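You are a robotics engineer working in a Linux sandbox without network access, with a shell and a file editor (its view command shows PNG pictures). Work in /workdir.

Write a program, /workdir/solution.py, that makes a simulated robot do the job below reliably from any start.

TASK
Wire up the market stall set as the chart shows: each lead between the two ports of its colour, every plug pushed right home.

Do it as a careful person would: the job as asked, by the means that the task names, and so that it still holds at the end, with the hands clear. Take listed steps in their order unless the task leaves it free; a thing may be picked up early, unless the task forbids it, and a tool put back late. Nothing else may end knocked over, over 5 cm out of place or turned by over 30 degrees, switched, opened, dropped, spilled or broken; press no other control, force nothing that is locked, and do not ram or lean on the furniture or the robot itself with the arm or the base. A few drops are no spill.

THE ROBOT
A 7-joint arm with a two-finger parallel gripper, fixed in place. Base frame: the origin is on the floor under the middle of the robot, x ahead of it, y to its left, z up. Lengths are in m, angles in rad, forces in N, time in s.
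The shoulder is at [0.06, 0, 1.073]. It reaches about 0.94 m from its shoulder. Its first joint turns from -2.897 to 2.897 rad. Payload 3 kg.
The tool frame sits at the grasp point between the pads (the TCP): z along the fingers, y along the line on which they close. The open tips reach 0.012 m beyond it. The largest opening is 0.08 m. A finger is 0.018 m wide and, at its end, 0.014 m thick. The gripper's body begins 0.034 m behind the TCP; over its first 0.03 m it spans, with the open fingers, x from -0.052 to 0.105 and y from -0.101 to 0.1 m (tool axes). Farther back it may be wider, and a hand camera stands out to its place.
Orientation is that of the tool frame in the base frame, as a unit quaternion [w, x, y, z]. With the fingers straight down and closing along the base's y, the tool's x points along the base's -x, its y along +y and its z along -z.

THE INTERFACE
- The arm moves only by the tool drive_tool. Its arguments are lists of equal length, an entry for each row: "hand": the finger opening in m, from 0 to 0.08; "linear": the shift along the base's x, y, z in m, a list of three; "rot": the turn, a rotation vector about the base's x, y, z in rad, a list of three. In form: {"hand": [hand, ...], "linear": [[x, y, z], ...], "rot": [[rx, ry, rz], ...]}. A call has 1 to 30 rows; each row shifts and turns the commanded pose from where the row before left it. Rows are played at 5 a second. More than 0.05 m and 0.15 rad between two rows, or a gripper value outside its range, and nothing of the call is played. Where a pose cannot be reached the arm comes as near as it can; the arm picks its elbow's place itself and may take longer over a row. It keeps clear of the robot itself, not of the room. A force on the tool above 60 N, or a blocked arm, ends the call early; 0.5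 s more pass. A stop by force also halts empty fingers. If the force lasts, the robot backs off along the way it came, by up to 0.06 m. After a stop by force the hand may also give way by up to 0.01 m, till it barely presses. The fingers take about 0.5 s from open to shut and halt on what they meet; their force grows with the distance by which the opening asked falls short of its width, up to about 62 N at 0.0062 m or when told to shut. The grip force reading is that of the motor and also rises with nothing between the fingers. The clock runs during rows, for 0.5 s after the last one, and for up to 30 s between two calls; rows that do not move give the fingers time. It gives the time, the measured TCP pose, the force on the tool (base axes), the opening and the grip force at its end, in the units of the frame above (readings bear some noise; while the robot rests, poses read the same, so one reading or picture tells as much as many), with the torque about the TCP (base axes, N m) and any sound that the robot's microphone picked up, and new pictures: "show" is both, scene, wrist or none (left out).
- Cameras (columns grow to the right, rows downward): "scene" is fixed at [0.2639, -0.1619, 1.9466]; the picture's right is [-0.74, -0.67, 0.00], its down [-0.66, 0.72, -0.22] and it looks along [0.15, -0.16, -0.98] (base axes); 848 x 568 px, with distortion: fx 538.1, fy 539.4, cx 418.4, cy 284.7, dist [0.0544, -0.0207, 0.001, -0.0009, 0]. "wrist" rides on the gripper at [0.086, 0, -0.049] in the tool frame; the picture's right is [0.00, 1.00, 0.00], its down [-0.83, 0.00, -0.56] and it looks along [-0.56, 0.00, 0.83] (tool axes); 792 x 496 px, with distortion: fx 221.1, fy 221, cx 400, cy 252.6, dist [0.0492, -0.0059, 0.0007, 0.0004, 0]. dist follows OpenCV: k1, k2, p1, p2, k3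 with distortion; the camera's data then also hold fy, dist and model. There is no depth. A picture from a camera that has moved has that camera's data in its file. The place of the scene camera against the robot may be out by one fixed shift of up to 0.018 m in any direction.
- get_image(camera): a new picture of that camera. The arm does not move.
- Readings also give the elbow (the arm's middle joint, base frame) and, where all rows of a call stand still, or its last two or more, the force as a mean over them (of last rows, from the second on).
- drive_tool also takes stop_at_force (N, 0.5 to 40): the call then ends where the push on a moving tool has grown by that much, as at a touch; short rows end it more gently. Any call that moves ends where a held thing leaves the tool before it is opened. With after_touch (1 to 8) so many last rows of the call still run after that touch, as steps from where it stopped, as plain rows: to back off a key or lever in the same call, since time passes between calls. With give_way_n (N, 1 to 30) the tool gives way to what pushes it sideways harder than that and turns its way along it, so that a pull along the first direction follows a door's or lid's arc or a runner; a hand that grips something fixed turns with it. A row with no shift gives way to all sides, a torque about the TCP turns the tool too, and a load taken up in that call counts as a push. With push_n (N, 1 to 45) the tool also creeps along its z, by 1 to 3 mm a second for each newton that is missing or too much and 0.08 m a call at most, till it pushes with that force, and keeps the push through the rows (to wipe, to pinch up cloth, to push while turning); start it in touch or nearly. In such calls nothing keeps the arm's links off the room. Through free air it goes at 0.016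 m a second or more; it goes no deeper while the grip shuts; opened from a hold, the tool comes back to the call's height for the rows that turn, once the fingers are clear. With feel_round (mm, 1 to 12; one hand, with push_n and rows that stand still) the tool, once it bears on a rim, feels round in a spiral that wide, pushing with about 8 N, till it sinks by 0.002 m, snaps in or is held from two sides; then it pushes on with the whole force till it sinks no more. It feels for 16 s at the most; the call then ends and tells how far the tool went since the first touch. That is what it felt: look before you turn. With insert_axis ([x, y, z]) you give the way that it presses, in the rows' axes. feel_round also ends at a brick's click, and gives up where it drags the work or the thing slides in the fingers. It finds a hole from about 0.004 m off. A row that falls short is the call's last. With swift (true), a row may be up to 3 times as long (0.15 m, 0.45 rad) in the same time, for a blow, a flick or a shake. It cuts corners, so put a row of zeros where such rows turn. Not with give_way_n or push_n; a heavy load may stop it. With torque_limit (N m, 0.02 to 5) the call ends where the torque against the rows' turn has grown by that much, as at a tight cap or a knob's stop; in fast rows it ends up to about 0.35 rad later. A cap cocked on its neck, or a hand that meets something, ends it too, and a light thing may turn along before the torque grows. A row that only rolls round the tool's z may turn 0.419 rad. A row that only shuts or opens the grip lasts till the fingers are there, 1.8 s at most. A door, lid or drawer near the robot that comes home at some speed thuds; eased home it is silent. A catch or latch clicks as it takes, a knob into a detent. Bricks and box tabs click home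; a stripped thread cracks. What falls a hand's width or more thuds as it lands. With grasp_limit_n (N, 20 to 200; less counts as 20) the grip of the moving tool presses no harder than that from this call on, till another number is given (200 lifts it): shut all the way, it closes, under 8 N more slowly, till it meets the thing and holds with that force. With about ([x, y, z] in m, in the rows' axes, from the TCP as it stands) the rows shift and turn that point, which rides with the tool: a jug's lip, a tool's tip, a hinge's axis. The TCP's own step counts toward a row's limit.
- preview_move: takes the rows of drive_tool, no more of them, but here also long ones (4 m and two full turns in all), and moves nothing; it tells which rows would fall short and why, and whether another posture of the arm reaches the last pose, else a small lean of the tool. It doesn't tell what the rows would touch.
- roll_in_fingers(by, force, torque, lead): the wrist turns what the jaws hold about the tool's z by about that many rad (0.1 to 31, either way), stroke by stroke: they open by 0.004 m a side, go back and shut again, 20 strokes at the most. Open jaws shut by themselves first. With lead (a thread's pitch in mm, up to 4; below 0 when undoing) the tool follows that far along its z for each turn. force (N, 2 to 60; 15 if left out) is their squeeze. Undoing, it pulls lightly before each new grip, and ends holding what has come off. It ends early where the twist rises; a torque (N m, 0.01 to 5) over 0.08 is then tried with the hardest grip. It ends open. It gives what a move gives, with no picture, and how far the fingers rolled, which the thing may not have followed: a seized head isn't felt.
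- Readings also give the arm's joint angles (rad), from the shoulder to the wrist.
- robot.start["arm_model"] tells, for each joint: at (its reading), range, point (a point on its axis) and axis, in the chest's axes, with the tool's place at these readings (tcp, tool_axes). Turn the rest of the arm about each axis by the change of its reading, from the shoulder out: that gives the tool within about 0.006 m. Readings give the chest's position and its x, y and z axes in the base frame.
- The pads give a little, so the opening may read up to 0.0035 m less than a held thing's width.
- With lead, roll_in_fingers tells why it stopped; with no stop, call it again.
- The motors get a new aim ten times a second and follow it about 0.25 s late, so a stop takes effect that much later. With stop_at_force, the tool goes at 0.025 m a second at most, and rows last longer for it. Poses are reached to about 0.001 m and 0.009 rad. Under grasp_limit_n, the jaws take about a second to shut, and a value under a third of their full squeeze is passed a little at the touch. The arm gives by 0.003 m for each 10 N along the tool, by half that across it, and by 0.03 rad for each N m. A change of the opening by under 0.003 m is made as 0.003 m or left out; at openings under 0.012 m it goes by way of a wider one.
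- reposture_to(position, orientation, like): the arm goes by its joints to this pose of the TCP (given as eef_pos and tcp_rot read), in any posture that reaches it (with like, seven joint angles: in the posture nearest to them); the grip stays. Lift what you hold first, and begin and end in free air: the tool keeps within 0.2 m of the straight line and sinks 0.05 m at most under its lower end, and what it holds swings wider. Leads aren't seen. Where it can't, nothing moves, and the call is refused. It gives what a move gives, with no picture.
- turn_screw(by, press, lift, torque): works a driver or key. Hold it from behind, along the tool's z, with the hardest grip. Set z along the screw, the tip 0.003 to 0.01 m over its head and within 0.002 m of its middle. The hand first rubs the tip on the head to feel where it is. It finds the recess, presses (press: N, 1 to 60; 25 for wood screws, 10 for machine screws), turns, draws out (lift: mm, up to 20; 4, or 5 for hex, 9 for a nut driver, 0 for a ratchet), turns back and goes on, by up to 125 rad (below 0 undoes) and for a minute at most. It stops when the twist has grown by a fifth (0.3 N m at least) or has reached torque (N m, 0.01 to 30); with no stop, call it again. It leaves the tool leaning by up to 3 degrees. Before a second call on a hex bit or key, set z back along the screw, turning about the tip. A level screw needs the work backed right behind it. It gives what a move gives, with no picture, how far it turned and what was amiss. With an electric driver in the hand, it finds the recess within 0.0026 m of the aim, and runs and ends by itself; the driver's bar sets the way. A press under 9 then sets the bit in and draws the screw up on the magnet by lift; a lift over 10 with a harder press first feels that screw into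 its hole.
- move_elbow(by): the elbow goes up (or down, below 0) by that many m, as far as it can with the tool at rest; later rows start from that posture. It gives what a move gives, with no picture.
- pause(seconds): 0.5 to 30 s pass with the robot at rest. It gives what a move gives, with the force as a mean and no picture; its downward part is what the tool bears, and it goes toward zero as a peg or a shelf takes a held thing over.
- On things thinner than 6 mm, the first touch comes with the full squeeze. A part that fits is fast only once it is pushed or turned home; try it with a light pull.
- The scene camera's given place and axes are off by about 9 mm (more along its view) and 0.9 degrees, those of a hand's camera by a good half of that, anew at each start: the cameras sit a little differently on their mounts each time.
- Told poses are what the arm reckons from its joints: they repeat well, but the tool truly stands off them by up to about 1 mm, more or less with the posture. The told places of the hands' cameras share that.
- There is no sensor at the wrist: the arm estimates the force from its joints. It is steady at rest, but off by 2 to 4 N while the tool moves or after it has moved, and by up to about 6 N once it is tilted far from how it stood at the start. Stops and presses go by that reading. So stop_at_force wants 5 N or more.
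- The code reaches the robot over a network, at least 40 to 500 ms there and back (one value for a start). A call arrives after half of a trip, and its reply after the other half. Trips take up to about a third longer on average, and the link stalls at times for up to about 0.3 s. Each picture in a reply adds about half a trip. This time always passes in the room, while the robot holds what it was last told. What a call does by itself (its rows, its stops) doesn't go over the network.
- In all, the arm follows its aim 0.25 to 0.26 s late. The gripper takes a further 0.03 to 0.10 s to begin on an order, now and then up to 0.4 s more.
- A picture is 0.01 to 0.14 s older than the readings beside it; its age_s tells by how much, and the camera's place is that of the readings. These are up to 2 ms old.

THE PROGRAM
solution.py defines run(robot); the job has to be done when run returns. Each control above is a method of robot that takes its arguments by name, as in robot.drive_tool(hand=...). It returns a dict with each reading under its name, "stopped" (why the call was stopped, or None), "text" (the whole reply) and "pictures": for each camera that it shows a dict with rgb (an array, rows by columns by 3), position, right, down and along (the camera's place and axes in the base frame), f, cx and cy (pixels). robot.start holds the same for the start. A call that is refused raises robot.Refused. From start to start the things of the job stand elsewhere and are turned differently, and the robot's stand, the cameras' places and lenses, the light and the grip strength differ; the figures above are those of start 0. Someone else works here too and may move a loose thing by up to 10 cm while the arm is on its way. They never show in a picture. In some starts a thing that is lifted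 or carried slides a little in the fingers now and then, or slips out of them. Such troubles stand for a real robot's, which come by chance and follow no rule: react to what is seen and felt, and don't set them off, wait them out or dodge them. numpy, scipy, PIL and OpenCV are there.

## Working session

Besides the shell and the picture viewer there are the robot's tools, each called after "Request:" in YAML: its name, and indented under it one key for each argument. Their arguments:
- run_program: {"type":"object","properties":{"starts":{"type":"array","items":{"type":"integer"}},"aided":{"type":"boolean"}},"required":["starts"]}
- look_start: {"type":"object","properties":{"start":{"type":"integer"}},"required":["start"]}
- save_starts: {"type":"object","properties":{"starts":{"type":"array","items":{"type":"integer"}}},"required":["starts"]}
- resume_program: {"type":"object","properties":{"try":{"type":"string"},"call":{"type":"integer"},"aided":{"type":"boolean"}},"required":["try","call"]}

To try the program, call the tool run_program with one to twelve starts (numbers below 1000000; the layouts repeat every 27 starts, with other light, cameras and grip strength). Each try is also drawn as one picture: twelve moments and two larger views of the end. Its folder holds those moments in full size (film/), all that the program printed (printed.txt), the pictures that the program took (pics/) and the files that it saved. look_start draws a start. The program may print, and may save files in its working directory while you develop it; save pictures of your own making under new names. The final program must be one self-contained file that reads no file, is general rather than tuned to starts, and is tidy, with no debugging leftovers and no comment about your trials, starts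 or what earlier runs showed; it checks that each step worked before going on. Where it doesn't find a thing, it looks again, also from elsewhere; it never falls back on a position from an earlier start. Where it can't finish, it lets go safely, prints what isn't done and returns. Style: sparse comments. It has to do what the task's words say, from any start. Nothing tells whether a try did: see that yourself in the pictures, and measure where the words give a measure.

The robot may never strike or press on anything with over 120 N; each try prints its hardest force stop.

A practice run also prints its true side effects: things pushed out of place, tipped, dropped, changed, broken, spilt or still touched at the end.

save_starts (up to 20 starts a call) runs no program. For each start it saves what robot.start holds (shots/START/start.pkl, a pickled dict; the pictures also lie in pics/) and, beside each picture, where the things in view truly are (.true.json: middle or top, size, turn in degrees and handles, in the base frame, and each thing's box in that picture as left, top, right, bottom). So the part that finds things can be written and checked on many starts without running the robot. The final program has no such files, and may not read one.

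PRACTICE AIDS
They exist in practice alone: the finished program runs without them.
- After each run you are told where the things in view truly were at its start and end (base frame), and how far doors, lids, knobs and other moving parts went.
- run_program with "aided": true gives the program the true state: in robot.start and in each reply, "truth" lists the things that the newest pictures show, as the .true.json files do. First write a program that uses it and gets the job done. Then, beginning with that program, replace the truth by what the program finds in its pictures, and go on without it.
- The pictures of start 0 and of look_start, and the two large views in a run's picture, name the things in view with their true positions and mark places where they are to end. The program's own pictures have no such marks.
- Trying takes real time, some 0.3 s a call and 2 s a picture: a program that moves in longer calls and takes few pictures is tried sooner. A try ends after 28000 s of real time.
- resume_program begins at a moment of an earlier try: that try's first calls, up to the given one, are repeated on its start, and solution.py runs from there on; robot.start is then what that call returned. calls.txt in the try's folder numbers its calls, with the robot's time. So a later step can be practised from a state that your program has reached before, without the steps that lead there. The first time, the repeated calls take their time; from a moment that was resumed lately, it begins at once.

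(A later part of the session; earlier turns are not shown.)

```bash
cd /workdir && ls && wc -l src/* && cat src/75_fitter.py
```

```text
base.py
build.sh
dbg.txt
e.py
ed.py
exp1.py
exp10.py
exp11.py
exp2.py
exp3.py
exp4.py
exp5.py
exp6.py
exp7.py
exp8.py
exp9.py
layouts.py
lib.py
lint.py
m1.py
m2.py
mkexp.py
montage.py
old_60_work.py
pics
pitch.pkl
runs
s2.py
shots
show.py
solution.py
src
src_030
src_052
start0
sum.py
t.py
t1.py
t10.py
t11.py
t12.py
t13.py
t14.py
t15.py
t16.py
t17.py
t18.py
t19.py
t2.py
t20.py
t21.py
t22.py
t23.py
t24.py
t25.py
t26.py
t27.py
t28.py
t29.py
t3.py
t30.py
t31.py
t32.py
t33.py
t34.py
t35.py
t36.py
t37.py
t38.py
t39.py
t4.py
t40.py
t41.py
t42.py
t43.py
t44.py
t45.py
t46.py
t47.py
t48.py
t49.py
t5.py
t50.py
t51.py
t52.py
t6.py
t7.py
t8.py
t9.py
v.sh
viz
  224 src/10_core.py
   89 src/20_ports.py
   92 src/25_calib.py
   25 src/30_leads.py
  199 src/35_plugs.py
  202 src/40_arm.py
  199 src/50_survey.py
  161 src/60_scout.py
  181 src/65_room.py
  127 src/70_socket.py
  433 src/75_fitter.py
   59 src/80_job.py
   25 src/90_dbg.py
 2016 total
# ---------------------------------------------------------------- plugging

# plug: how the plug will lie in the fingers, for a grip from which it can go into its port
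Grip = namedtuple("Grip", "place axes opening width plug")


def cable_between(left, right):
    """Roughly how a lead lies between its left and its right plug."""
    share = np.linspace(0, 1, 50)[:, None]
    weights = np.hstack([(1 - share) ** 3, 3 * share * (1 - share) ** 2, 3 * share ** 2 * (1 - share), share ** 3])
    for pull in np.arange(0.05, 0.3, 0.01):
        points = weights @ [left.at(0), left.at(-pull) + 0.02 * left.axes[:, 1],
                            right.at(-pull) - 0.02 * right.axes[:, 1], right.at(0)]
        if np.linalg.norm(np.diff(points, axis=0), axis=1).sum() > LEAD_LENGTH:
            break
    return points


class Nook:
    """A lying plug and what is round it, as a steep and a close view show them."""

    def __init__(self, scout, plug, views):
        self.arm, self.stall = scout.arm, scout.stall
        self.others = [other for other in scout.lying if other is not plug]
        seen = fit_plug(plug, views, LYING)
        dbg("  plug", np.round(self.stall.local(seen.place) * 1e3 - [0, 0, plug.kind.height * 500], 1), np.round(np.degrees(wrap(seen.angles - [self.stall.yaw, 0, 0])), 1), round(seen.match, 2))  #DBG
        # Shade under a plug makes it seem to dip a little.
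        rise = seen.place[2] - self.stall.level - plug.kind.height / 2
        pitch = seen.angles[1] * (rise > 0.0014 and not -0.035 < seen.angles[1] < 0.08)
        height = self.stall.level + (plug.kind.height + BODY * abs(pitch)) / 2
        self.plug = Plug(plug.colour, np.r_[seen.place[:2], height], [seen.yaw, pitch, 0])
        self.trace = trace_cable(views[0], self.plug, self.stall.level)
        own = [seen.corners(0.0012), seen.tail(0.0025)]
        own += [point + CORNERS * [0.008, CABLE + 0.003, CABLE + 0.002] @ frame(yaw).T for point, yaw in self.trace]
        self.layers = {view: lead_layers(view, plug.colour, own) for view in views}

    def clutter(self, points):
        """Which points hold a piece of a lead. Low down one lead may hide another; higher up the colours must agree."""
        values = []
        for view, layers in self.layers.items():
            uv = view.project(points)
            shown = view.shows(uv)[:, None]
            column, row = np.int32(np.round(uv) * shown).T
            values.append(np.where(shown, layers[row, column], -1))
        held = np.all(values, 0) & (np.max(values, 0) > 0)
        return np.where(points[:, 2] < self.stall.level + 0.015, held[:, -1], held[:, :-1].any(1))

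    def squared(self, skew, hold):
        """The plug once fingers that close at this angle to it have turned it their way and squeezed it ahead."""
        plug, pivot = self.plug, hold.along + 0.005 + 0.01 * abs(skew)
        middle = plug.at(pivot) + turn(skew * UP) @ (plug.at(BODY / 2 + 0.01 * abs(skew)) - plug.at(pivot))
        return Plug(plug.colour, middle, plug.angles + [skew, 0, 0])

    def grips(self, hold):
        """The grips that can plug it in, then those that can only move it."""
        def grip(point, yaw, tilt, lift, width):
            yaw += np.pi * (abs(wrap(yaw - bearing(point - self.arm.shoulder))) > 1.9)
            place = np.r_[point[:2], self.stall.level + lift + finger_drop(tilt)]
            return Grip(place, tool_axes(yaw, tilt), max(width + SPARE_OPENING, 0.013), width, None)

        plug, width, over_cable = self.plug, self.plug.kind.width, CABLE + 0.001
        holds = [hold._replace(roll=0.0)]
        if hold.along > 0 and plug.kind.height > 2.5 * CABLE:
            holds.append(Hold(hold.tilt, hold.along + 0.001, over_cable))
        astray = wrap(self.stall.yaw - plug.yaw)
        for skew, way in itertools.product(np.copysign(1, astray) * np.array([0, 0.25, 0.5, -0.3, 0.7]), holds):
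            if abs(astray - skew) < 1.7:
                held = self.squared(skew, way)
                yield Grip(*hold_pose(held, way), width + SPARE_OPENING + 0.021 * abs(skew), width, held)
        for tilt in (0.1, 0.5):
            for lift, along in itertools.product((0.002, over_cable), (0.012, 0.022, 0.003)):
                yield grip(plug.at(along), plug.yaw, tilt, lift, width)
            for point, yaw in self.trace[2::3]:
                yield grip(point, yaw, tilt - 0.05, 0.0004, CABLE)

    def room_for(self, place, axes, opening=0.024):
        hand = np.r_[HAND, finger_points(opening)]
        return min(self.stall.hand_room(place + np.outer([0, 0.02, 0.04], UP), axes, hand), self.arm.reach_left(place, axes))

    def in_jaws(self, place, axes, opening):
        """How much of the leads lies under or between the open fingers, or under the hand."""
        half = opening / 2 + 0.013
        jaws = place + lattice(np.linspace(-0.009, 0.009, 7), np.arange(-half, half, 0.002),
                               np.linspace(-0.004, 0.012, 7)) @ axes.T
        clears_cable = jaws[:, 2].min() > self.stall.level + CABLE
        jaws = jaws[jaws[:, 2] > self.stall.level + 0.0015] + clears_cable * CABLE / 2 * UP
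        hand = place + np.r_[HAND, finger_points(opening)] @ axes.T
        hanging = lattice(np.arange(-0.02, 0.012, 0.003), np.arange(0.01 - half, half - 0.01, 0.002),
                          np.arange(0.016, 0.045, 0.003))
        hanging = np.r_[place[:2], self.stall.level] + hanging @ frame(bearing(np.cross(axes[:, 1], UP))).T
        return self.clutter(np.r_[jaws, hanging]).sum() + 100 * sum(other.gap(hand) < 0.002 for other in self.others)

    def choose_grip(self, hold, misses):
        """The first grip with room for the hand and nothing else in the jaws, or the least hampered."""
        rated = [(max(self.in_jaws(*grip[:3]), 4), order, grip) for order, grip in enumerate(self.grips(hold))
                 if self.room_for(*grip[:3]) > 0.003]
        dbg("  grips", *["%s%d" % ("D" + "k" * int((g.opening - g.width - 0.005) / 0.005) if g.plug else "c" if g.width == CABLE else "b", c) for c, _, g in (rated[:1] + sorted(rated)[misses ** 2 % len(rated):][:1] if rated else [])], "trace", len(self.trace))  #DBG
        return sorted(rated)[misses ** 2 % len(rated)][2] if rated else None

    def way_out(self, grip):
        """How far to draw the plug back so that nothing lies over it ahead of the fingers."""
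        plug = self.plug
        held = (grip.place - plug.place) @ plug.axes[:, 0]
        tip = BODY / 2 + plug.kind.nose
        above = lattice(np.arange(held, tip + 0.003, 0.002), np.arange(-0.014, 0.015, 0.004), np.arange(0.003, 0.04, 0.002))
        found = above[self.clutter(plug.place + above @ plug.axes.T)]
        return min(tip - np.percentile(found[:, 0], 10) + 0.012, 0.09) if len(found) > 3 else 0.0

    def laid_at(self, grip, spot):
        """The tool's pose with the plug laid down on a spot, turned to face the devices."""
        azimuth = bearing(spot - self.arm.shoulder)
        twist = wrap(bearing(np.cross(grip.axes[:, 1], UP)) - azimuth)
        turned = frame(np.clip(twist + wrap(self.stall.yaw - (grip.plug or self.plug).yaw), -1.9, 1.9) - twist)
        return np.r_[(spot + turned @ (grip.place - self.plug.place))[:2], grip.place[2] + 0.0015], turned @ grip.axes

    def free_spot(self, grip, port):
        """A bare place near by and near the port, where the plug can be taken up again."""
        stall, plug = self.stall, self.plug
        drawn = grip.place - self.way_out(grip) * heading(plug.yaw)
        round_it = lattice(np.arange(-0.04, 0.03, 0.003), np.arange(-0.033, 0.034, 0.003), (0.002, 0.008, 0.016, 0.024))
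        fingers = lattice(*[np.arange(-0.015, 0.016, 0.003)] * 2, np.arange(-0.006, 0.025, 0.004))
        sprung = stall.yaw + np.clip(0.7 * wrap(plug.yaw - stall.yaw), -0.9, 0.9)
        fast_ends = [mate.at(-BODY) for mate in stall.ports if mate.colour == plug.colour and mate.filled]
        spots = []
        for ahead, left in lattice(np.arange(-0.25, -0.06, 0.025), np.arange(-0.1, 0.101, 0.025)):
            spot = stall.at(ahead, stall.local(plug.place)[1] + left, plug.kind.height / 2)
            laid = self.laid_at(grip, spot)
            again = [hold_pose(Plug(plug.colour, spot, [yaw, 0, 0]), TABLE_HOLDS[0]) for yaw in (stall.yaw, sprung)]
            way = np.linalg.norm(spot - plug.place)
            if way < 0.02 or self.room_for(*laid) < 0.008:
                continue
            trouble = (sum(self.room_for(*pose) < 0.012 for pose in again)
                       + sum(other.gap(again[0][0] + HAND @ again[0][1].T) < 0.004 for other in self.others)
                       + self.clutter(np.r_[spot[:2], stall.level] + round_it @ stall.axes.T).sum() / 50
                       + self.clutter(drawn + 0.025 * heading(bearing(laid[0] - drawn)) + fingers).sum() / 80
                       + 10 * max(0.42 - np.linalg.norm((spot - self.arm.shoulder)[:2]), 0)
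                       + 100 * sum(max(np.linalg.norm(spot - end) - 0.72 * LEAD_LENGTH, 0) for end in fast_ends))
            spots.append((trouble + way + 1.5 * np.linalg.norm((spot - port.at(-0.12))[:2]), len(spots), laid))
        return min(spots)[2] if spots else (drawn + 0.0015 * UP, grip.axes)


class Fitter(Scout):
    def __init__(self, arm, stall):
        super().__init__(arm, stall)
        self.ends, self.misses = {}, Counter()

    def loose(self, colour):
        return sorted((plug for plug in self.lying if plug.colour == colour), key=lambda p: -self.stall.local(p.place)[1])

    def next_lead(self, colours):
        """The first lead of the order in which the fewest plugs and cables have another lead across them."""
        def harm(ends, plugs):
            if len(ends) < 2:
                return 0.0
            cable = cable_between(*ends)
            gaps = [np.linalg.norm((cable - plug.at(0.005))[:, :2], axis=1).min() for plug in plugs]
            return np.exp(-np.square(gaps) / 0.035 ** 2).sum()

        def seated(colour):
            return [Plug(colour, p.at(-BODY / 2), [p.yaw, 0, 0]) for p in self.stall.ports if p.colour == colour]

        cost = {(a, b): harm(seated(a), self.loose(b)) + 0.8 * harm(self.loose(b), self.loose(a))
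                + 1.5 * ((b, a) in self.overlaps) for a, b in itertools.permutations(colours, 2)}
        orders = itertools.permutations(colours)
        return min(orders, key=lambda order: sum(map(cost.get, itertools.combinations(order, 2))))[0]

    def find_plugs(self, colour):
        def all_found():
            return len(self.loose(colour)) >= len(self.stall.free(colour))

        self.sweep(lambda: self.loose(colour))
        if known := self.loose(colour):
            self.look_down(np.mean([plug.place for plug in known], 0) - 0.045 * self.stall.axes[:, 1] * (len(known) == 1))
        self.sweep(all_found)
        self.sweep(all_found, (0.45, 0.17, -0.17, -0.42), -0.1)
        return self.loose(colour)

    def moves(self, plugs, ports):
        """Plugs with their ports, left to left. First comes an open port near by, unless the way crosses the other plug."""
        def left(thing):
            return self.stall.local(thing.place)[1]

        if len(plugs) < 2:
            return [(plugs[0], min(ports, key=lambda port: abs(left(port) - left(plugs[0]))))]
        inward = [left(plugs[0]) - left(ports[0]), left(ports[1]) - left(plugs[1])]
        cost = [np.linalg.norm(plug.place - port.place) + 10 * max(way - 0.02, 0) - 0.3 * has_room(self.arm, port, 0.001)
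                for plug, port, way in zip(plugs, ports, inward)]
        return [(plugs[i], ports[i]) for i in np.argsort(cost)]

    def pick(self, grip, onward):
        """Takes hold, provided that the arm can go on from there through the onward poses."""
        arm = self.arm
        # Coming with a little more lean than the grip needs lets the arm turn its wrist over in good time.
        above = (grip.place + 0.02 * UP, grip.axes @ turn([0, -0.08 * bool(grip.plug), 0]))
        rest = [grip[:2], *onward]
        if not arm.can_follow(self.route(*above) + rest):
            self.unwind(grip.place)
            if not arm.can_follow(self.route(*above) + rest):
                return False
        if arm.follow(self.route(*above), hand=grip.opening, step=0.025):
            free = arm.force[2]
            arm.go(grip.place + (arm.aim - arm.place) * [1, 1, 0.5], grip.axes, step=0.005, stop_at_force=12)
            if arm.place[2] - grip.place[2] < 0.004:
                if arm.force[2] - free > 5:
                    arm.go(arm.place + 0.0005 * UP)
                arm.shut(PLUG_SQUEEZE)
                if max(grip.width - 0.0035, EMPTY) < arm.width < max(grip.width + 0.005, grip.opening - 0.006):
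                    return True
        self.let_go()
        return False

    def let_go(self):
        arm = self.arm
        across, along = arm.aim_axes.T[1:]
        arm.go(hand=min(max(arm.width, CABLE) + 0.009, 0.08), rest=2)
        arm.carried = arm.carried[:0]
        arm.go(arm.aim + 0.03 * (UP - across * across[2]) - 0.02 * along, step=0.02)

    def lay_down(self, place, axes):
        """If a cable goes taut on the way, the plug is put down short of the place."""
        arm = self.arm
        if arm.width > EMPTY:
            if not arm.follow(self.route(place + 0.02 * UP, axes), step=0.02, stop_at_force=TAUT):
                place = np.r_[(arm.place + 0.02 * heading(bearing(arm.force)))[:2], place[2]]
            arm.go(place, step=0.005, stop_at_force=8)
        self.let_go()

    def mouth_of(self, port, patches):
        """The port as one view shows it, which shares the errors of the arm's present posture."""
        shifts, weights = [], []
        mates = self.stall.on(*(SCREWED_DOWN if port.device in SCREWED_DOWN else [port.device]))
        for patch, mate in itertools.product(patches, mates):
            eye, rays = mate.local(patch["view"].place), patch["view"].rays(patch["quad"]) @ mate.axes
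            shift = (eye - rays * eye[0] / rays[:, :1]).mean(0)
            most = 0.003 if port.device in SCREWED_DOWN else 0.0015
            if np.linalg.norm(shift) < most and abs(mate.local(patch["pose"][:3])[0]) < 4 * most:
                shifts.append(shift)
                weights.append(1 / (0.04 ** 2 + eye[1] ** 2) ** 2)
        dbg("  sight", [np.round(s[1:] * 1e3, 2).tolist() for s in shifts], [np.round(port.local(p["pose"][:3]) * 1e3, 1).tolist() for p in patches if np.linalg.norm(p["pose"][:3] - port.place) < 0.04])  #DBG
        return port.moved(port.at(*np.average(shifts, 0, weights))) if shifts else None

    def carry_to(self, port, held, hold):
        """Brings the held plug in sight of its port, with its cable hanging off to one side, and finds the mouth."""
        arm, kind = self.arm, KINDS[port.colour]
        axes = tool_axes(port.yaw, hold.tilt)
        loop = np.mean([p.place for p in self.lying + self.stall.ports if p.colour == port.colour and p is not port], 0)
        patches = []
        for left in np.copysign(1, port.local(loop)[1]) * np.array([0.04, -0.04, 0.085, -0.085]):
            place = port.at(-BODY / 2 - kind.nose - 0.025, left, 0.036) - axes @ held
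            while arm.clearance(place, axes) < 0.012 or arm.reach_left(place, axes) < 0.008:
                place = place - 0.01 * port.axes[:, 0]
            arrived = arm.follow(self.route(place, axes), step=0.02, look=True, stop_at_force=TAUT)
            if not arrived or arm.width < kind.width - 0.003 or arm.is_snagged(port.colour):
                return None
            seen = find_patches(arm.view)
            patches += seen
            if mouth := self.mouth_of(port, seen):
                return mouth
            if port.device not in SCREWED_DOWN and self.place_loose(port, patches, 2):
                return port
        return port if port.device in SCREWED_DOWN else None

    def slip_of(self, colour, held, hold):
        """How far the held plug seems to have slid in the fingers, in tool axes; small amounts are not to be trusted."""
        arm = self.arm
        axes = arm.axes @ tool_axes(0.0, hold.tilt).T
        expected = arm.place + arm.axes @ held
        seen = max((fit_plug(Plug(colour, expected + rise * UP, [bearing(axes[:, 0]), 0, 0]), [arm.picture()], HELD)
                    for rise in (0, 0.004, -0.004)), key=lambda fit: fit.match)
        rise = seen.place[2] - expected[2]
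        dbg("  held", np.round((seen.place - expected) @ axes * 1e3, 2), np.round(np.degrees(seen.angles[1:]), 1), round(seen.match, 2))  #DBG
        return rise * UP @ arm.axes * (seen.match > 0.55 and abs(rise) > 0.0016)

    def insert(self, held, port, hold):
        """Carries the held plug to its port and pushes it in; False if it is still in the hand or lost."""
        arm = self.arm
        mouth = self.carry_to(port, held, hold)
        if not mouth:
            return False
        ahead = tool_axes(0.0, hold.tilt)[0]
        tip = held + self.slip_of(port.colour, held, hold) + (BODY / 2 + KINDS[port.colour].nose) * ahead
        socket = Socket(arm, mouth, tip, hold)
        if not socket.enter():
            return False
        port.home = port.snapped = socket.push_home(FIRM_PUSH)
        if not (port.home or socket.holds()):
            socket.leave()
            return False
        arm.go(arm.place)
        self.let_go()
        port.filled, port.roll = True, hold.roll
        if not port.home:
            self.check(port)
        return True

    def press(self, port, plug, most):
        """Takes a plug that stands out of its port and presses it in."""
        arm = self.arm
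        port.filled = False
        hold = best_hold(arm, port, PRESS_HOLDS)[0]
        place, axes = hold_pose(plug, hold)
        above = place + 0.025 * frame(port.yaw, 0, hold.roll)[:, 2] - 0.004 * port.axes[:, 0]
        if min(arm.clearance(place, axes), arm.clearance(above, axes)) > -0.001:
            if self.travel(above, axes, hand=plug.kind.width + 0.01, look=True):
                arm.go(place + (arm.aim - arm.place), axes, step=0.005, stop_at_force=10)
                arm.shut(PLUG_SQUEEZE)
            if abs(arm.width - plug.kind.width) < 0.003:
                socket = Socket(arm, port, (plug.at(BODY + plug.kind.nose) - arm.place) @ arm.axes, hold)
                socket.advance(socket.usual_push)
                if arm.snapped or not port.snapped:
                    port.snapped = socket.push_home(most)
                else:
                    socket.settle(rocking=True)
                port.pressed, port.roll = socket.peak > 8, hold.roll
                arm.go(arm.place)
            self.let_go()
        port.filled = True

    def tap(self, port, plug):
        """A device that slides off under a steady push is too slow to get away from a light tap on the plug's back."""
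        arm, inward = self.arm, port.axes[:, 0]
        hold = best_hold(arm, port, TABLE_HOLDS)[0]
        axes = tool_axes(port.yaw, hold.tilt, hold.roll)
        place = plug.at(0) - axes @ (FINGERTIP * [1, 0, 1])
        place[2] = max(place[2], self.stall.level + 0.003 - (HAND @ axes[2]).min())
        port.filled, arm.sounds = False, ""
        if (self.travel(place - 0.008 * inward - 0.03 * axes[:, 2], axes, hand=0.022, look=True)
                and arm.go(place - 0.005 * inward, step=0.005, stop_at_force=10)):
            arm.go(hand=2 * CABLE, rest=2)
            arm.go(place - 0.03 * inward, step=0.008)
            for way in (0.05, 0.057, 0.066):
                room = self.stall.hand_room([arm.aim + 0.85 * way * inward], axes, supposed=port.moved(None))
                rows = np.round([[*(share * way * inward), 0, 0, 0, arm.hand] for share in (1, -1, 0)], 4)
                if room > 0 and not arm.snapped: dbg("  TAP")  #DBG
                if room < 0 or arm.snapped or not arm.play(rows, swift=True):
                    break
            port.snapped = arm.snapped
        self.let_go()
        port.filled = True

    def check(self, port):
        """Looks closely at a port, and presses home a plug that stands out of it."""
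        for most in (FIRM_PUSH, FIRM_PUSH, 1.3 * FIRM_PUSH, None):
            plug, gap = self.seated(port, [self.look_at_seat(port, left) for left in (0.06, -0.06)])
            if plug is None:
                return port.vacate()
            port.filled, port.home = True, gap < port.allowed_gap and (port.snapped or not most)
            if port.home or not most:
                return None
            if port.device in self.stall.slippery and not port.snapped and gap > SEAT_GAP:
                self.tap(port, plug)
            elif not self.make_room(port, 0.0):
                self.press(port, plug, most)

    def make_room(self, port, margin):
        return port.colour in self.ends and not has_room(self.arm, port, margin) and self.ends[port.colour].make_room()

    def look_closely(self, plug, insist):
        stall = self.stall
        if np.linalg.norm(plug.place - self.steep_view.place) > 0.24:
            self.steep_view = self.look_from(plug.place + stall.axes @ [-0.015, -0.045, 0.11], stall.yaw, 0.05)
        yaw = stall.yaw + np.clip(wrap(plug.yaw - stall.yaw), -1.4, 1.4)
        close_view = self.look_from(plug.at(0) + (CARRY_HEIGHT - 0.005) * UP, yaw, 0.5, hand=0.04)
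        if insist or fit_plug(plug, [close_view], LYING).match > 0.25:
            return Nook(self, plug, [self.steep_view, close_view])
        return None

    def fit_one(self, plugs, ports, failures):
        """One go at one plug of a lead."""
        for plug, port in self.moves(plugs, ports)[::-1 if failures // 3 % 2 else 1]:
            dbg("  port", self.stall.ports.index(port))  #DBG
            if failures < 2 and self.make_room(port, 0.001 if port.device == "drawer" else 0.003):
                return
            nook = self.look_closely(plug, insist=failures % 2)
            if nook is None:
                return
            hold = best_hold(self.arm, port, TABLE_HOLDS)[0]
            if grip := nook.choose_grip(hold, self.misses[port]):
                self.handle(plug, port, nook, hold, grip)
                return

    def handle(self, plug, port, nook, hold, grip):
        """Takes a plug into its port, or else to where it can be taken better."""
        arm = self.arm
        before_port = hold_pose(Plug(port.colour, port.at(-0.035), [port.yaw, 0, 0]), hold)
        onward = before_port if grip.plug else nook.free_spot(grip, port)
        draw = -nook.way_out(grip) * heading(nook.plug.yaw)
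        self.misses[port] += 1
        if not self.pick(grip, [(grip.place + draw + rise * UP, grip.axes) for rise in (0.002, 0.06)] + [onward]):
            return
        taken = grip.plug or nook.plug
        held = (taken.place - arm.place) @ arm.axes * [1, 0, 1]
        arm.carried = (np.r_[taken.corners(), [taken.at(BODY + plug.kind.nose)]] - arm.place) @ arm.axes
        if draw.any(): dbg("  DRAW%.0f" % (np.linalg.norm(draw) * 1e3))  #DBG
        if draw.any() and not arm.go(arm.aim + draw + 0.002 * UP, step=0.008, stop_at_force=TAUT) and arm.held_back:
            arm.go(arm.aim + 0.015 * heading(nook.plug.yaw), step=0.005)
            self.let_go()
            return
        self.misses[port], lifted_from = 0, (arm.aim, arm.aim_axes)
        if grip.plug and abs(arm.width + PAD_GIVE - grip.width) < 0.001:
            if self.insert(held, port, hold):
                self.lying.remove(plug)
                return
            dbg("  FAIL")  #DBG
        if grip.plug:
            onward = lifted_from if arm.is_snagged(plug.colour) else nook.free_spot(grip, port)
        place, axes = onward
        dbg("  SHIFT" + ("c" if grip.width == CABLE else "b"), np.round(self.stall.local(place)[:2] * 1e3))  #DBG
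        self.lay_down(place, axes)
        plug.place = place + axes @ grip.axes.T @ (plug.place - grip.place)
        if grip.plug and port.device not in SCREWED_DOWN:
            self.look_at_port(port)

    def fit_lead(self, colour):
        failures = 0
        while failures < 8 and (ports := self.stall.free(colour)):
            dbg("==", colour, failures, "t=%.0f" % self.arm.reply["time"])  #DBG
            plugs = self.find_plugs(colour)
            if not plugs:
                return
            self.fit_one(plugs, ports, failures)
            failures = failures + 1 if self.stall.free(colour) == ports else 0

    def inspect(self, ports):
        stall = self.stall
        ports = sorted(ports, key=lambda port: -stall.local(port.place)[1] * stall.local(self.arm.aim)[1])
        views = [self.look_at_seat(port, 0.0) for port in ports[:-1:2] + ports[-1:]]
        for port in ports:
            nearest = sorted(views, key=lambda view: np.linalg.norm(view.place - port.place))[:2]
            if self.seated(port, nearest)[1] > port.allowed_gap or not port.home:
                self.check(port)
```

```bash
cd /workdir && cat src/80_job.py src/70_socket.py src/90_dbg.py; cat build.sh
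```

```text
# ---------------------------------------------------------------- the job

def find_ends(fitter, patches):
    drawer, printer, *_, modem, battery = fitter.stall.ports
    for port, neighbour in ((drawer, printer), (battery, modem)):
        if not fitter.place_loose(port, patches, 3):
            if not fitter.place_loose(port, patches, 1) and port is battery:
                fitter.look_at_battery()
            fitter.look_at_port(port)
        if port.place is None:
            raise Stuck(f"the {port.device}'s port was not found")
        fitter.ends[port.colour] = LooseEnd(fitter, port, neighbour)


def wire_up(fitter):
    stall, battery = fitter.stall, fitter.ends["red"]
    battery.make_room()
    for _ in range(3):
        colours = [colour for colour in KINDS if stall.free(colour)]
        if colours:
            fitter.sweep(lambda: False)
        while colours:
            colour = fitter.next_lead(colours)
            colours.remove(colour)
            fitter.fit_lead(colour)
        dbg("== inspect 0")  #DBG
        fitter.inspect(stall.ports)
        if all(port.home for port in stall.ports):
            break
        if len(LOG) > 500: break  #DBG
    if not battery.in_place(battery.port):
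        battery.put_back()
        fitter.inspect([battery.neighbour])
    for end in fitter.ends.values():
        if not end.in_place(end.port):
            print(f"Not done: the {end.port.device} is not back in its place.")
    for port in stall.ports:
        if not port.home:
            print(f"Not done: no plug is home in the {port.device}'s {port.colour} port.")


def run(robot):
    arm = Arm(robot)
    dbg_start(arm)  #DBG
    try:
        stall, patches = survey(arm)
        arm.stall, fitter = stall, Fitter(arm, stall)
        STATE.update(stall=stall, arm=arm)  #DBG
        find_ends(fitter, patches)
        wire_up(fitter)
        fitter.travel(stall.at(-0.2, np.clip(stall.local(arm.aim)[1], -0.25, 0.25), 0.25), tool_axes(stall.yaw, 0.1))
    except (Stuck, robot.Refused) as reason:
        print(f"Not done: the stall is not wired up, as {reason}.")
        arm.go(hand=min(arm.width + 0.01, 0.08), rest=2)
        arm.go(arm.aim + 0.08 * UP - 0.04 * arm.aim_axes[:, 2])
    finally:  #DBG
        dbg_end(arm)  #DBG


# ---------------------------------------------------------------- pushing in

class Socket:
    """Works a held plug into a port. Depths are those of the plug's tip behind the port's face."""

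    def __init__(self, arm, mouth, held_tip, hold):
        self.arm, self.mouth, self.held_tip, self.hold = arm, mouth, held_tip, hold
        self.nose, self.width = KINDS[mouth.colour].nose, arm.width
        self.slides = mouth.device not in SCREWED_DOWN
        self.usual_push = GENTLE_PUSH if self.slides else FIRM_PUSH
        self.trim, self.rest_force = np.zeros(3), np.clip(arm.force, -3, 3)
        self.depth, self.peak = self.tip[0], 0.0
        self.deepest = self.room_ahead()
        arm.sounds = ""

    def room_ahead(self):
        """The depth up to which the hand keeps off the devices and within reach."""
        for depth in np.arange(0.0035, self.nose + 0.0155, 0.0005):
            place, axes = self.pose(min(depth, self.nose))
            if min(self.arm.stall.hand_room([place], axes), self.arm.reach_left(*self.pose(depth))) < 0.0005:
                break
        return depth - 0.0005

    def pose(self, depth, yaw=0.0, pitch=0.0):
        axes = tool_axes(self.mouth.yaw + yaw, self.hold.tilt - pitch, self.hold.roll)
        return self.mouth.at(*(self.trim + [depth, 0, 0])) - axes @ self.held_tip, axes

    @property
    def tip(self):
        return self.mouth.local(self.arm.place + self.arm.axes @ self.held_tip)

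    @property
    def load(self):
        """The hand's force on the port: inward, left and up."""
        return (self.rest_force - self.arm.force) @ self.mouth.axes

    @property
    def past_home(self):
        return self.tip[0] > self.nose + (0.0005 if self.slides and self.load[0] > 10 else 0.003)

    def move(self, depth, yaw=0.0, pitch=0.0, step=0.003, **options):
        self.depth = min(depth, self.deepest)
        done = self.arm.go(*self.pose(self.depth, yaw, pitch), step=step, swing=0.025, **options)
        self.peak = max(self.peak, self.load[0] * (self.tip[0] > 0.002))
        dbg("      d=%.1f" % (depth * 1e3), np.round(self.tip * 1e3, 1), *np.round(self.load, 1), self.arm.reply.get("heard") or "")  #DBG
        return done and abs(self.arm.width - self.width) < 0.0015

    def give_way(self):
        self.trim[1:] -= 0.00012 * (self.load[1:] - np.clip(self.load[1:], -3, 3))

    def line_up(self):
        for depth in np.arange(-0.016, -0.14, -0.015):
            way = [self.pose(depth), self.pose(-0.016), self.pose(-0.008)]
            if self.arm.is_clear(way, 0.001):
                return self.arm.follow(way, step=0.01, swing=0.1, stop_at_force=TAUT)
        return False

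    def advance(self, most):
        """Pushes on in small steps, up to the next snap; the farther in the tip is, the harder it may push."""
        snapped = self.arm.snapped
        while self.arm.snapped == snapped and self.depth < self.deepest and not self.past_home:
            spare = np.clip(8 + 5000 * self.tip[0], 8, most) - self.load[0]
            inside = self.tip[0] > 0.003
            if inside:
                self.give_way()
            step = np.clip(0.0003 * spare, 0.0012, 0.0026) if inside else 0.0017
            if spare < 0 or not self.move(max(self.depth, 0) + step):
                break

    def enter(self):
        """Eases the tip past the rim and on; where it meets the rim, it tries a little to each side."""
        if not self.line_up():
            return False
        self.trim += 0.8 * np.clip([-0.008, 0, 0] - self.tip, -0.002, 0.002)
        centred, reached = self.trim, {}
        for offset in ((0, 0), (0, 0.002), (0, -0.002), (0.002, 0), (-0.002, 0), None):
            offset = offset or max(reached, key=reached.get)
            self.trim = centred + [0, *offset]
            if not self.move(-0.003):
                break
            self.trim += 0.7 * np.clip([-0.003, *offset] - self.tip, -0.001, 0.001)
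            self.rest_force = np.clip(self.arm.force, -6, 6)
            self.advance(self.usual_push)
            reached[offset] = self.tip[0]
            if self.arm.snapped or self.tip[0] > min(0.001, np.median([*reached.values()])) + 0.002:
                return True
            self.move(-0.005)
        self.leave()
        return False

    def leave(self):
        self.move(-0.025, step=0.005)

    def rock(self, most, angle):
        for yaw, pitch in angle * np.array([(0, -1), (0, 0.85), (0.5, 0), (-0.5, 0), (0, 0)]):
            if self.arm.snapped or self.past_home or self.load[0] < 8:
                break
            self.give_way()
            self.move(self.depth + 0.0002 * np.clip(most - self.load[0], 0, 10), yaw, pitch)

    def push_home(self, most):
        """Pushes till the plug snaps in, rocking it a little if it binds, and then on to its stop."""
        for push, angle in ((self.usual_push, 0.07), (1.4 * self.usual_push, 0.11), (most, 0.07)):
            if not self.arm.snapped:
                self.advance(min(push, most))
                self.rock(min(push, most), angle)
        if self.slides and self.past_home and not self.arm.snapped:
            self.arm.stall.slippery.add(self.mouth.device)
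        if self.arm.snapped:
            self.settle(rocking=self.peak > 18)
        return self.arm.snapped

    def settle(self, rocking):
        self.advance(min(self.peak + 10, 1.3 * self.usual_push))
        for yaw, pitch in ((0, -0.07), (0.02, 0.03), (-0.02, 0), (0, 0)) * bool(rocking):
            self.move(self.depth, yaw, pitch)

    def holds(self):
        """Whether the socket keeps the plug from following the hand to either side."""
        depth, places = self.tip[0] - 0.001, []
        for side in (0.0015, -0.003, 0.0015):
            self.trim[1] += side
            self.move(depth)
            places.append(self.tip[1])
        return places[0] - places[1] < 0.0018


LOG = []  #DBG
def dbg(*a):  #DBG
    print(*a, file=open("dbg.txt", "a"))  #DBG
def dbg_move(a, wp, options):  #DBG
    r = a.reply  #DBG
    dbg("   #%d t=%.1f" % (len(LOG) - 1, r["time"]), np.round(a.place, 4), "err", np.round((a.place - wp[-1][0]) * 1e3, 1), "F", a.force, "w", a.width, r["grip_force"], "P" if a.view else "", r["stopped"] or "", {k: v for k, v in r.items() if k not in LOG[0] and k not in ("mean force", "truth") and "joints allow" not in k and "stop" not in k} or "")  #DBG
def dbg_save():  #DBG
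    import pickle  #DBG
    out = []  #DBG
    for r in LOG:  #DBG
        r = dict(r)  #DBG
        r["pictures"] = {c: dict(p, rgb=cv2.imencode(".png", p["rgb"])[1]) for c, p in (r.get("pictures") or {}).items()}  #DBG
        out.append(r)  #DBG
    for i in range(0, len(out), 50):  #DBG
        pickle.dump(out[i:i + 50], open("log%02d.pkl" % (i // 50), "wb"))  #DBG
STATE = {}  #DBG
def dbg_start(arm):  #DBG
    np.set_printoptions(suppress=True, linewidth=200)  #DBG
def dbg_end(arm):  #DBG
    import pickle  #DBG
    if STATE:  #DBG
        st = STATE["stall"]  #DBG
        pickle.dump(dict(error=arm.lens.error, white=arm.lens.white, ports=[(p.colour, p.place, p.yaw) for p in st.ports]), open("survey.pkl", "wb"))  #DBG
        dbg("END", "".join(p.colour[0] if p.home else "?" if p.filled else "-" for p in st.ports), arm.reply["time"], len(LOG))  #DBG
    dbg_save()  #DBG
cd /workdir; if [ "$1" = clean ]; then cat src/*.py | grep -v '#DBG' | sed -e :a -e '/^\n*$/{$d;N;ba' -e '}' > solution.py; else cat src/*.py > solution.py; fi; python -m pyflakes solution.py 2>/dev/null; python -c "import solution"; wc -l solution.py
```

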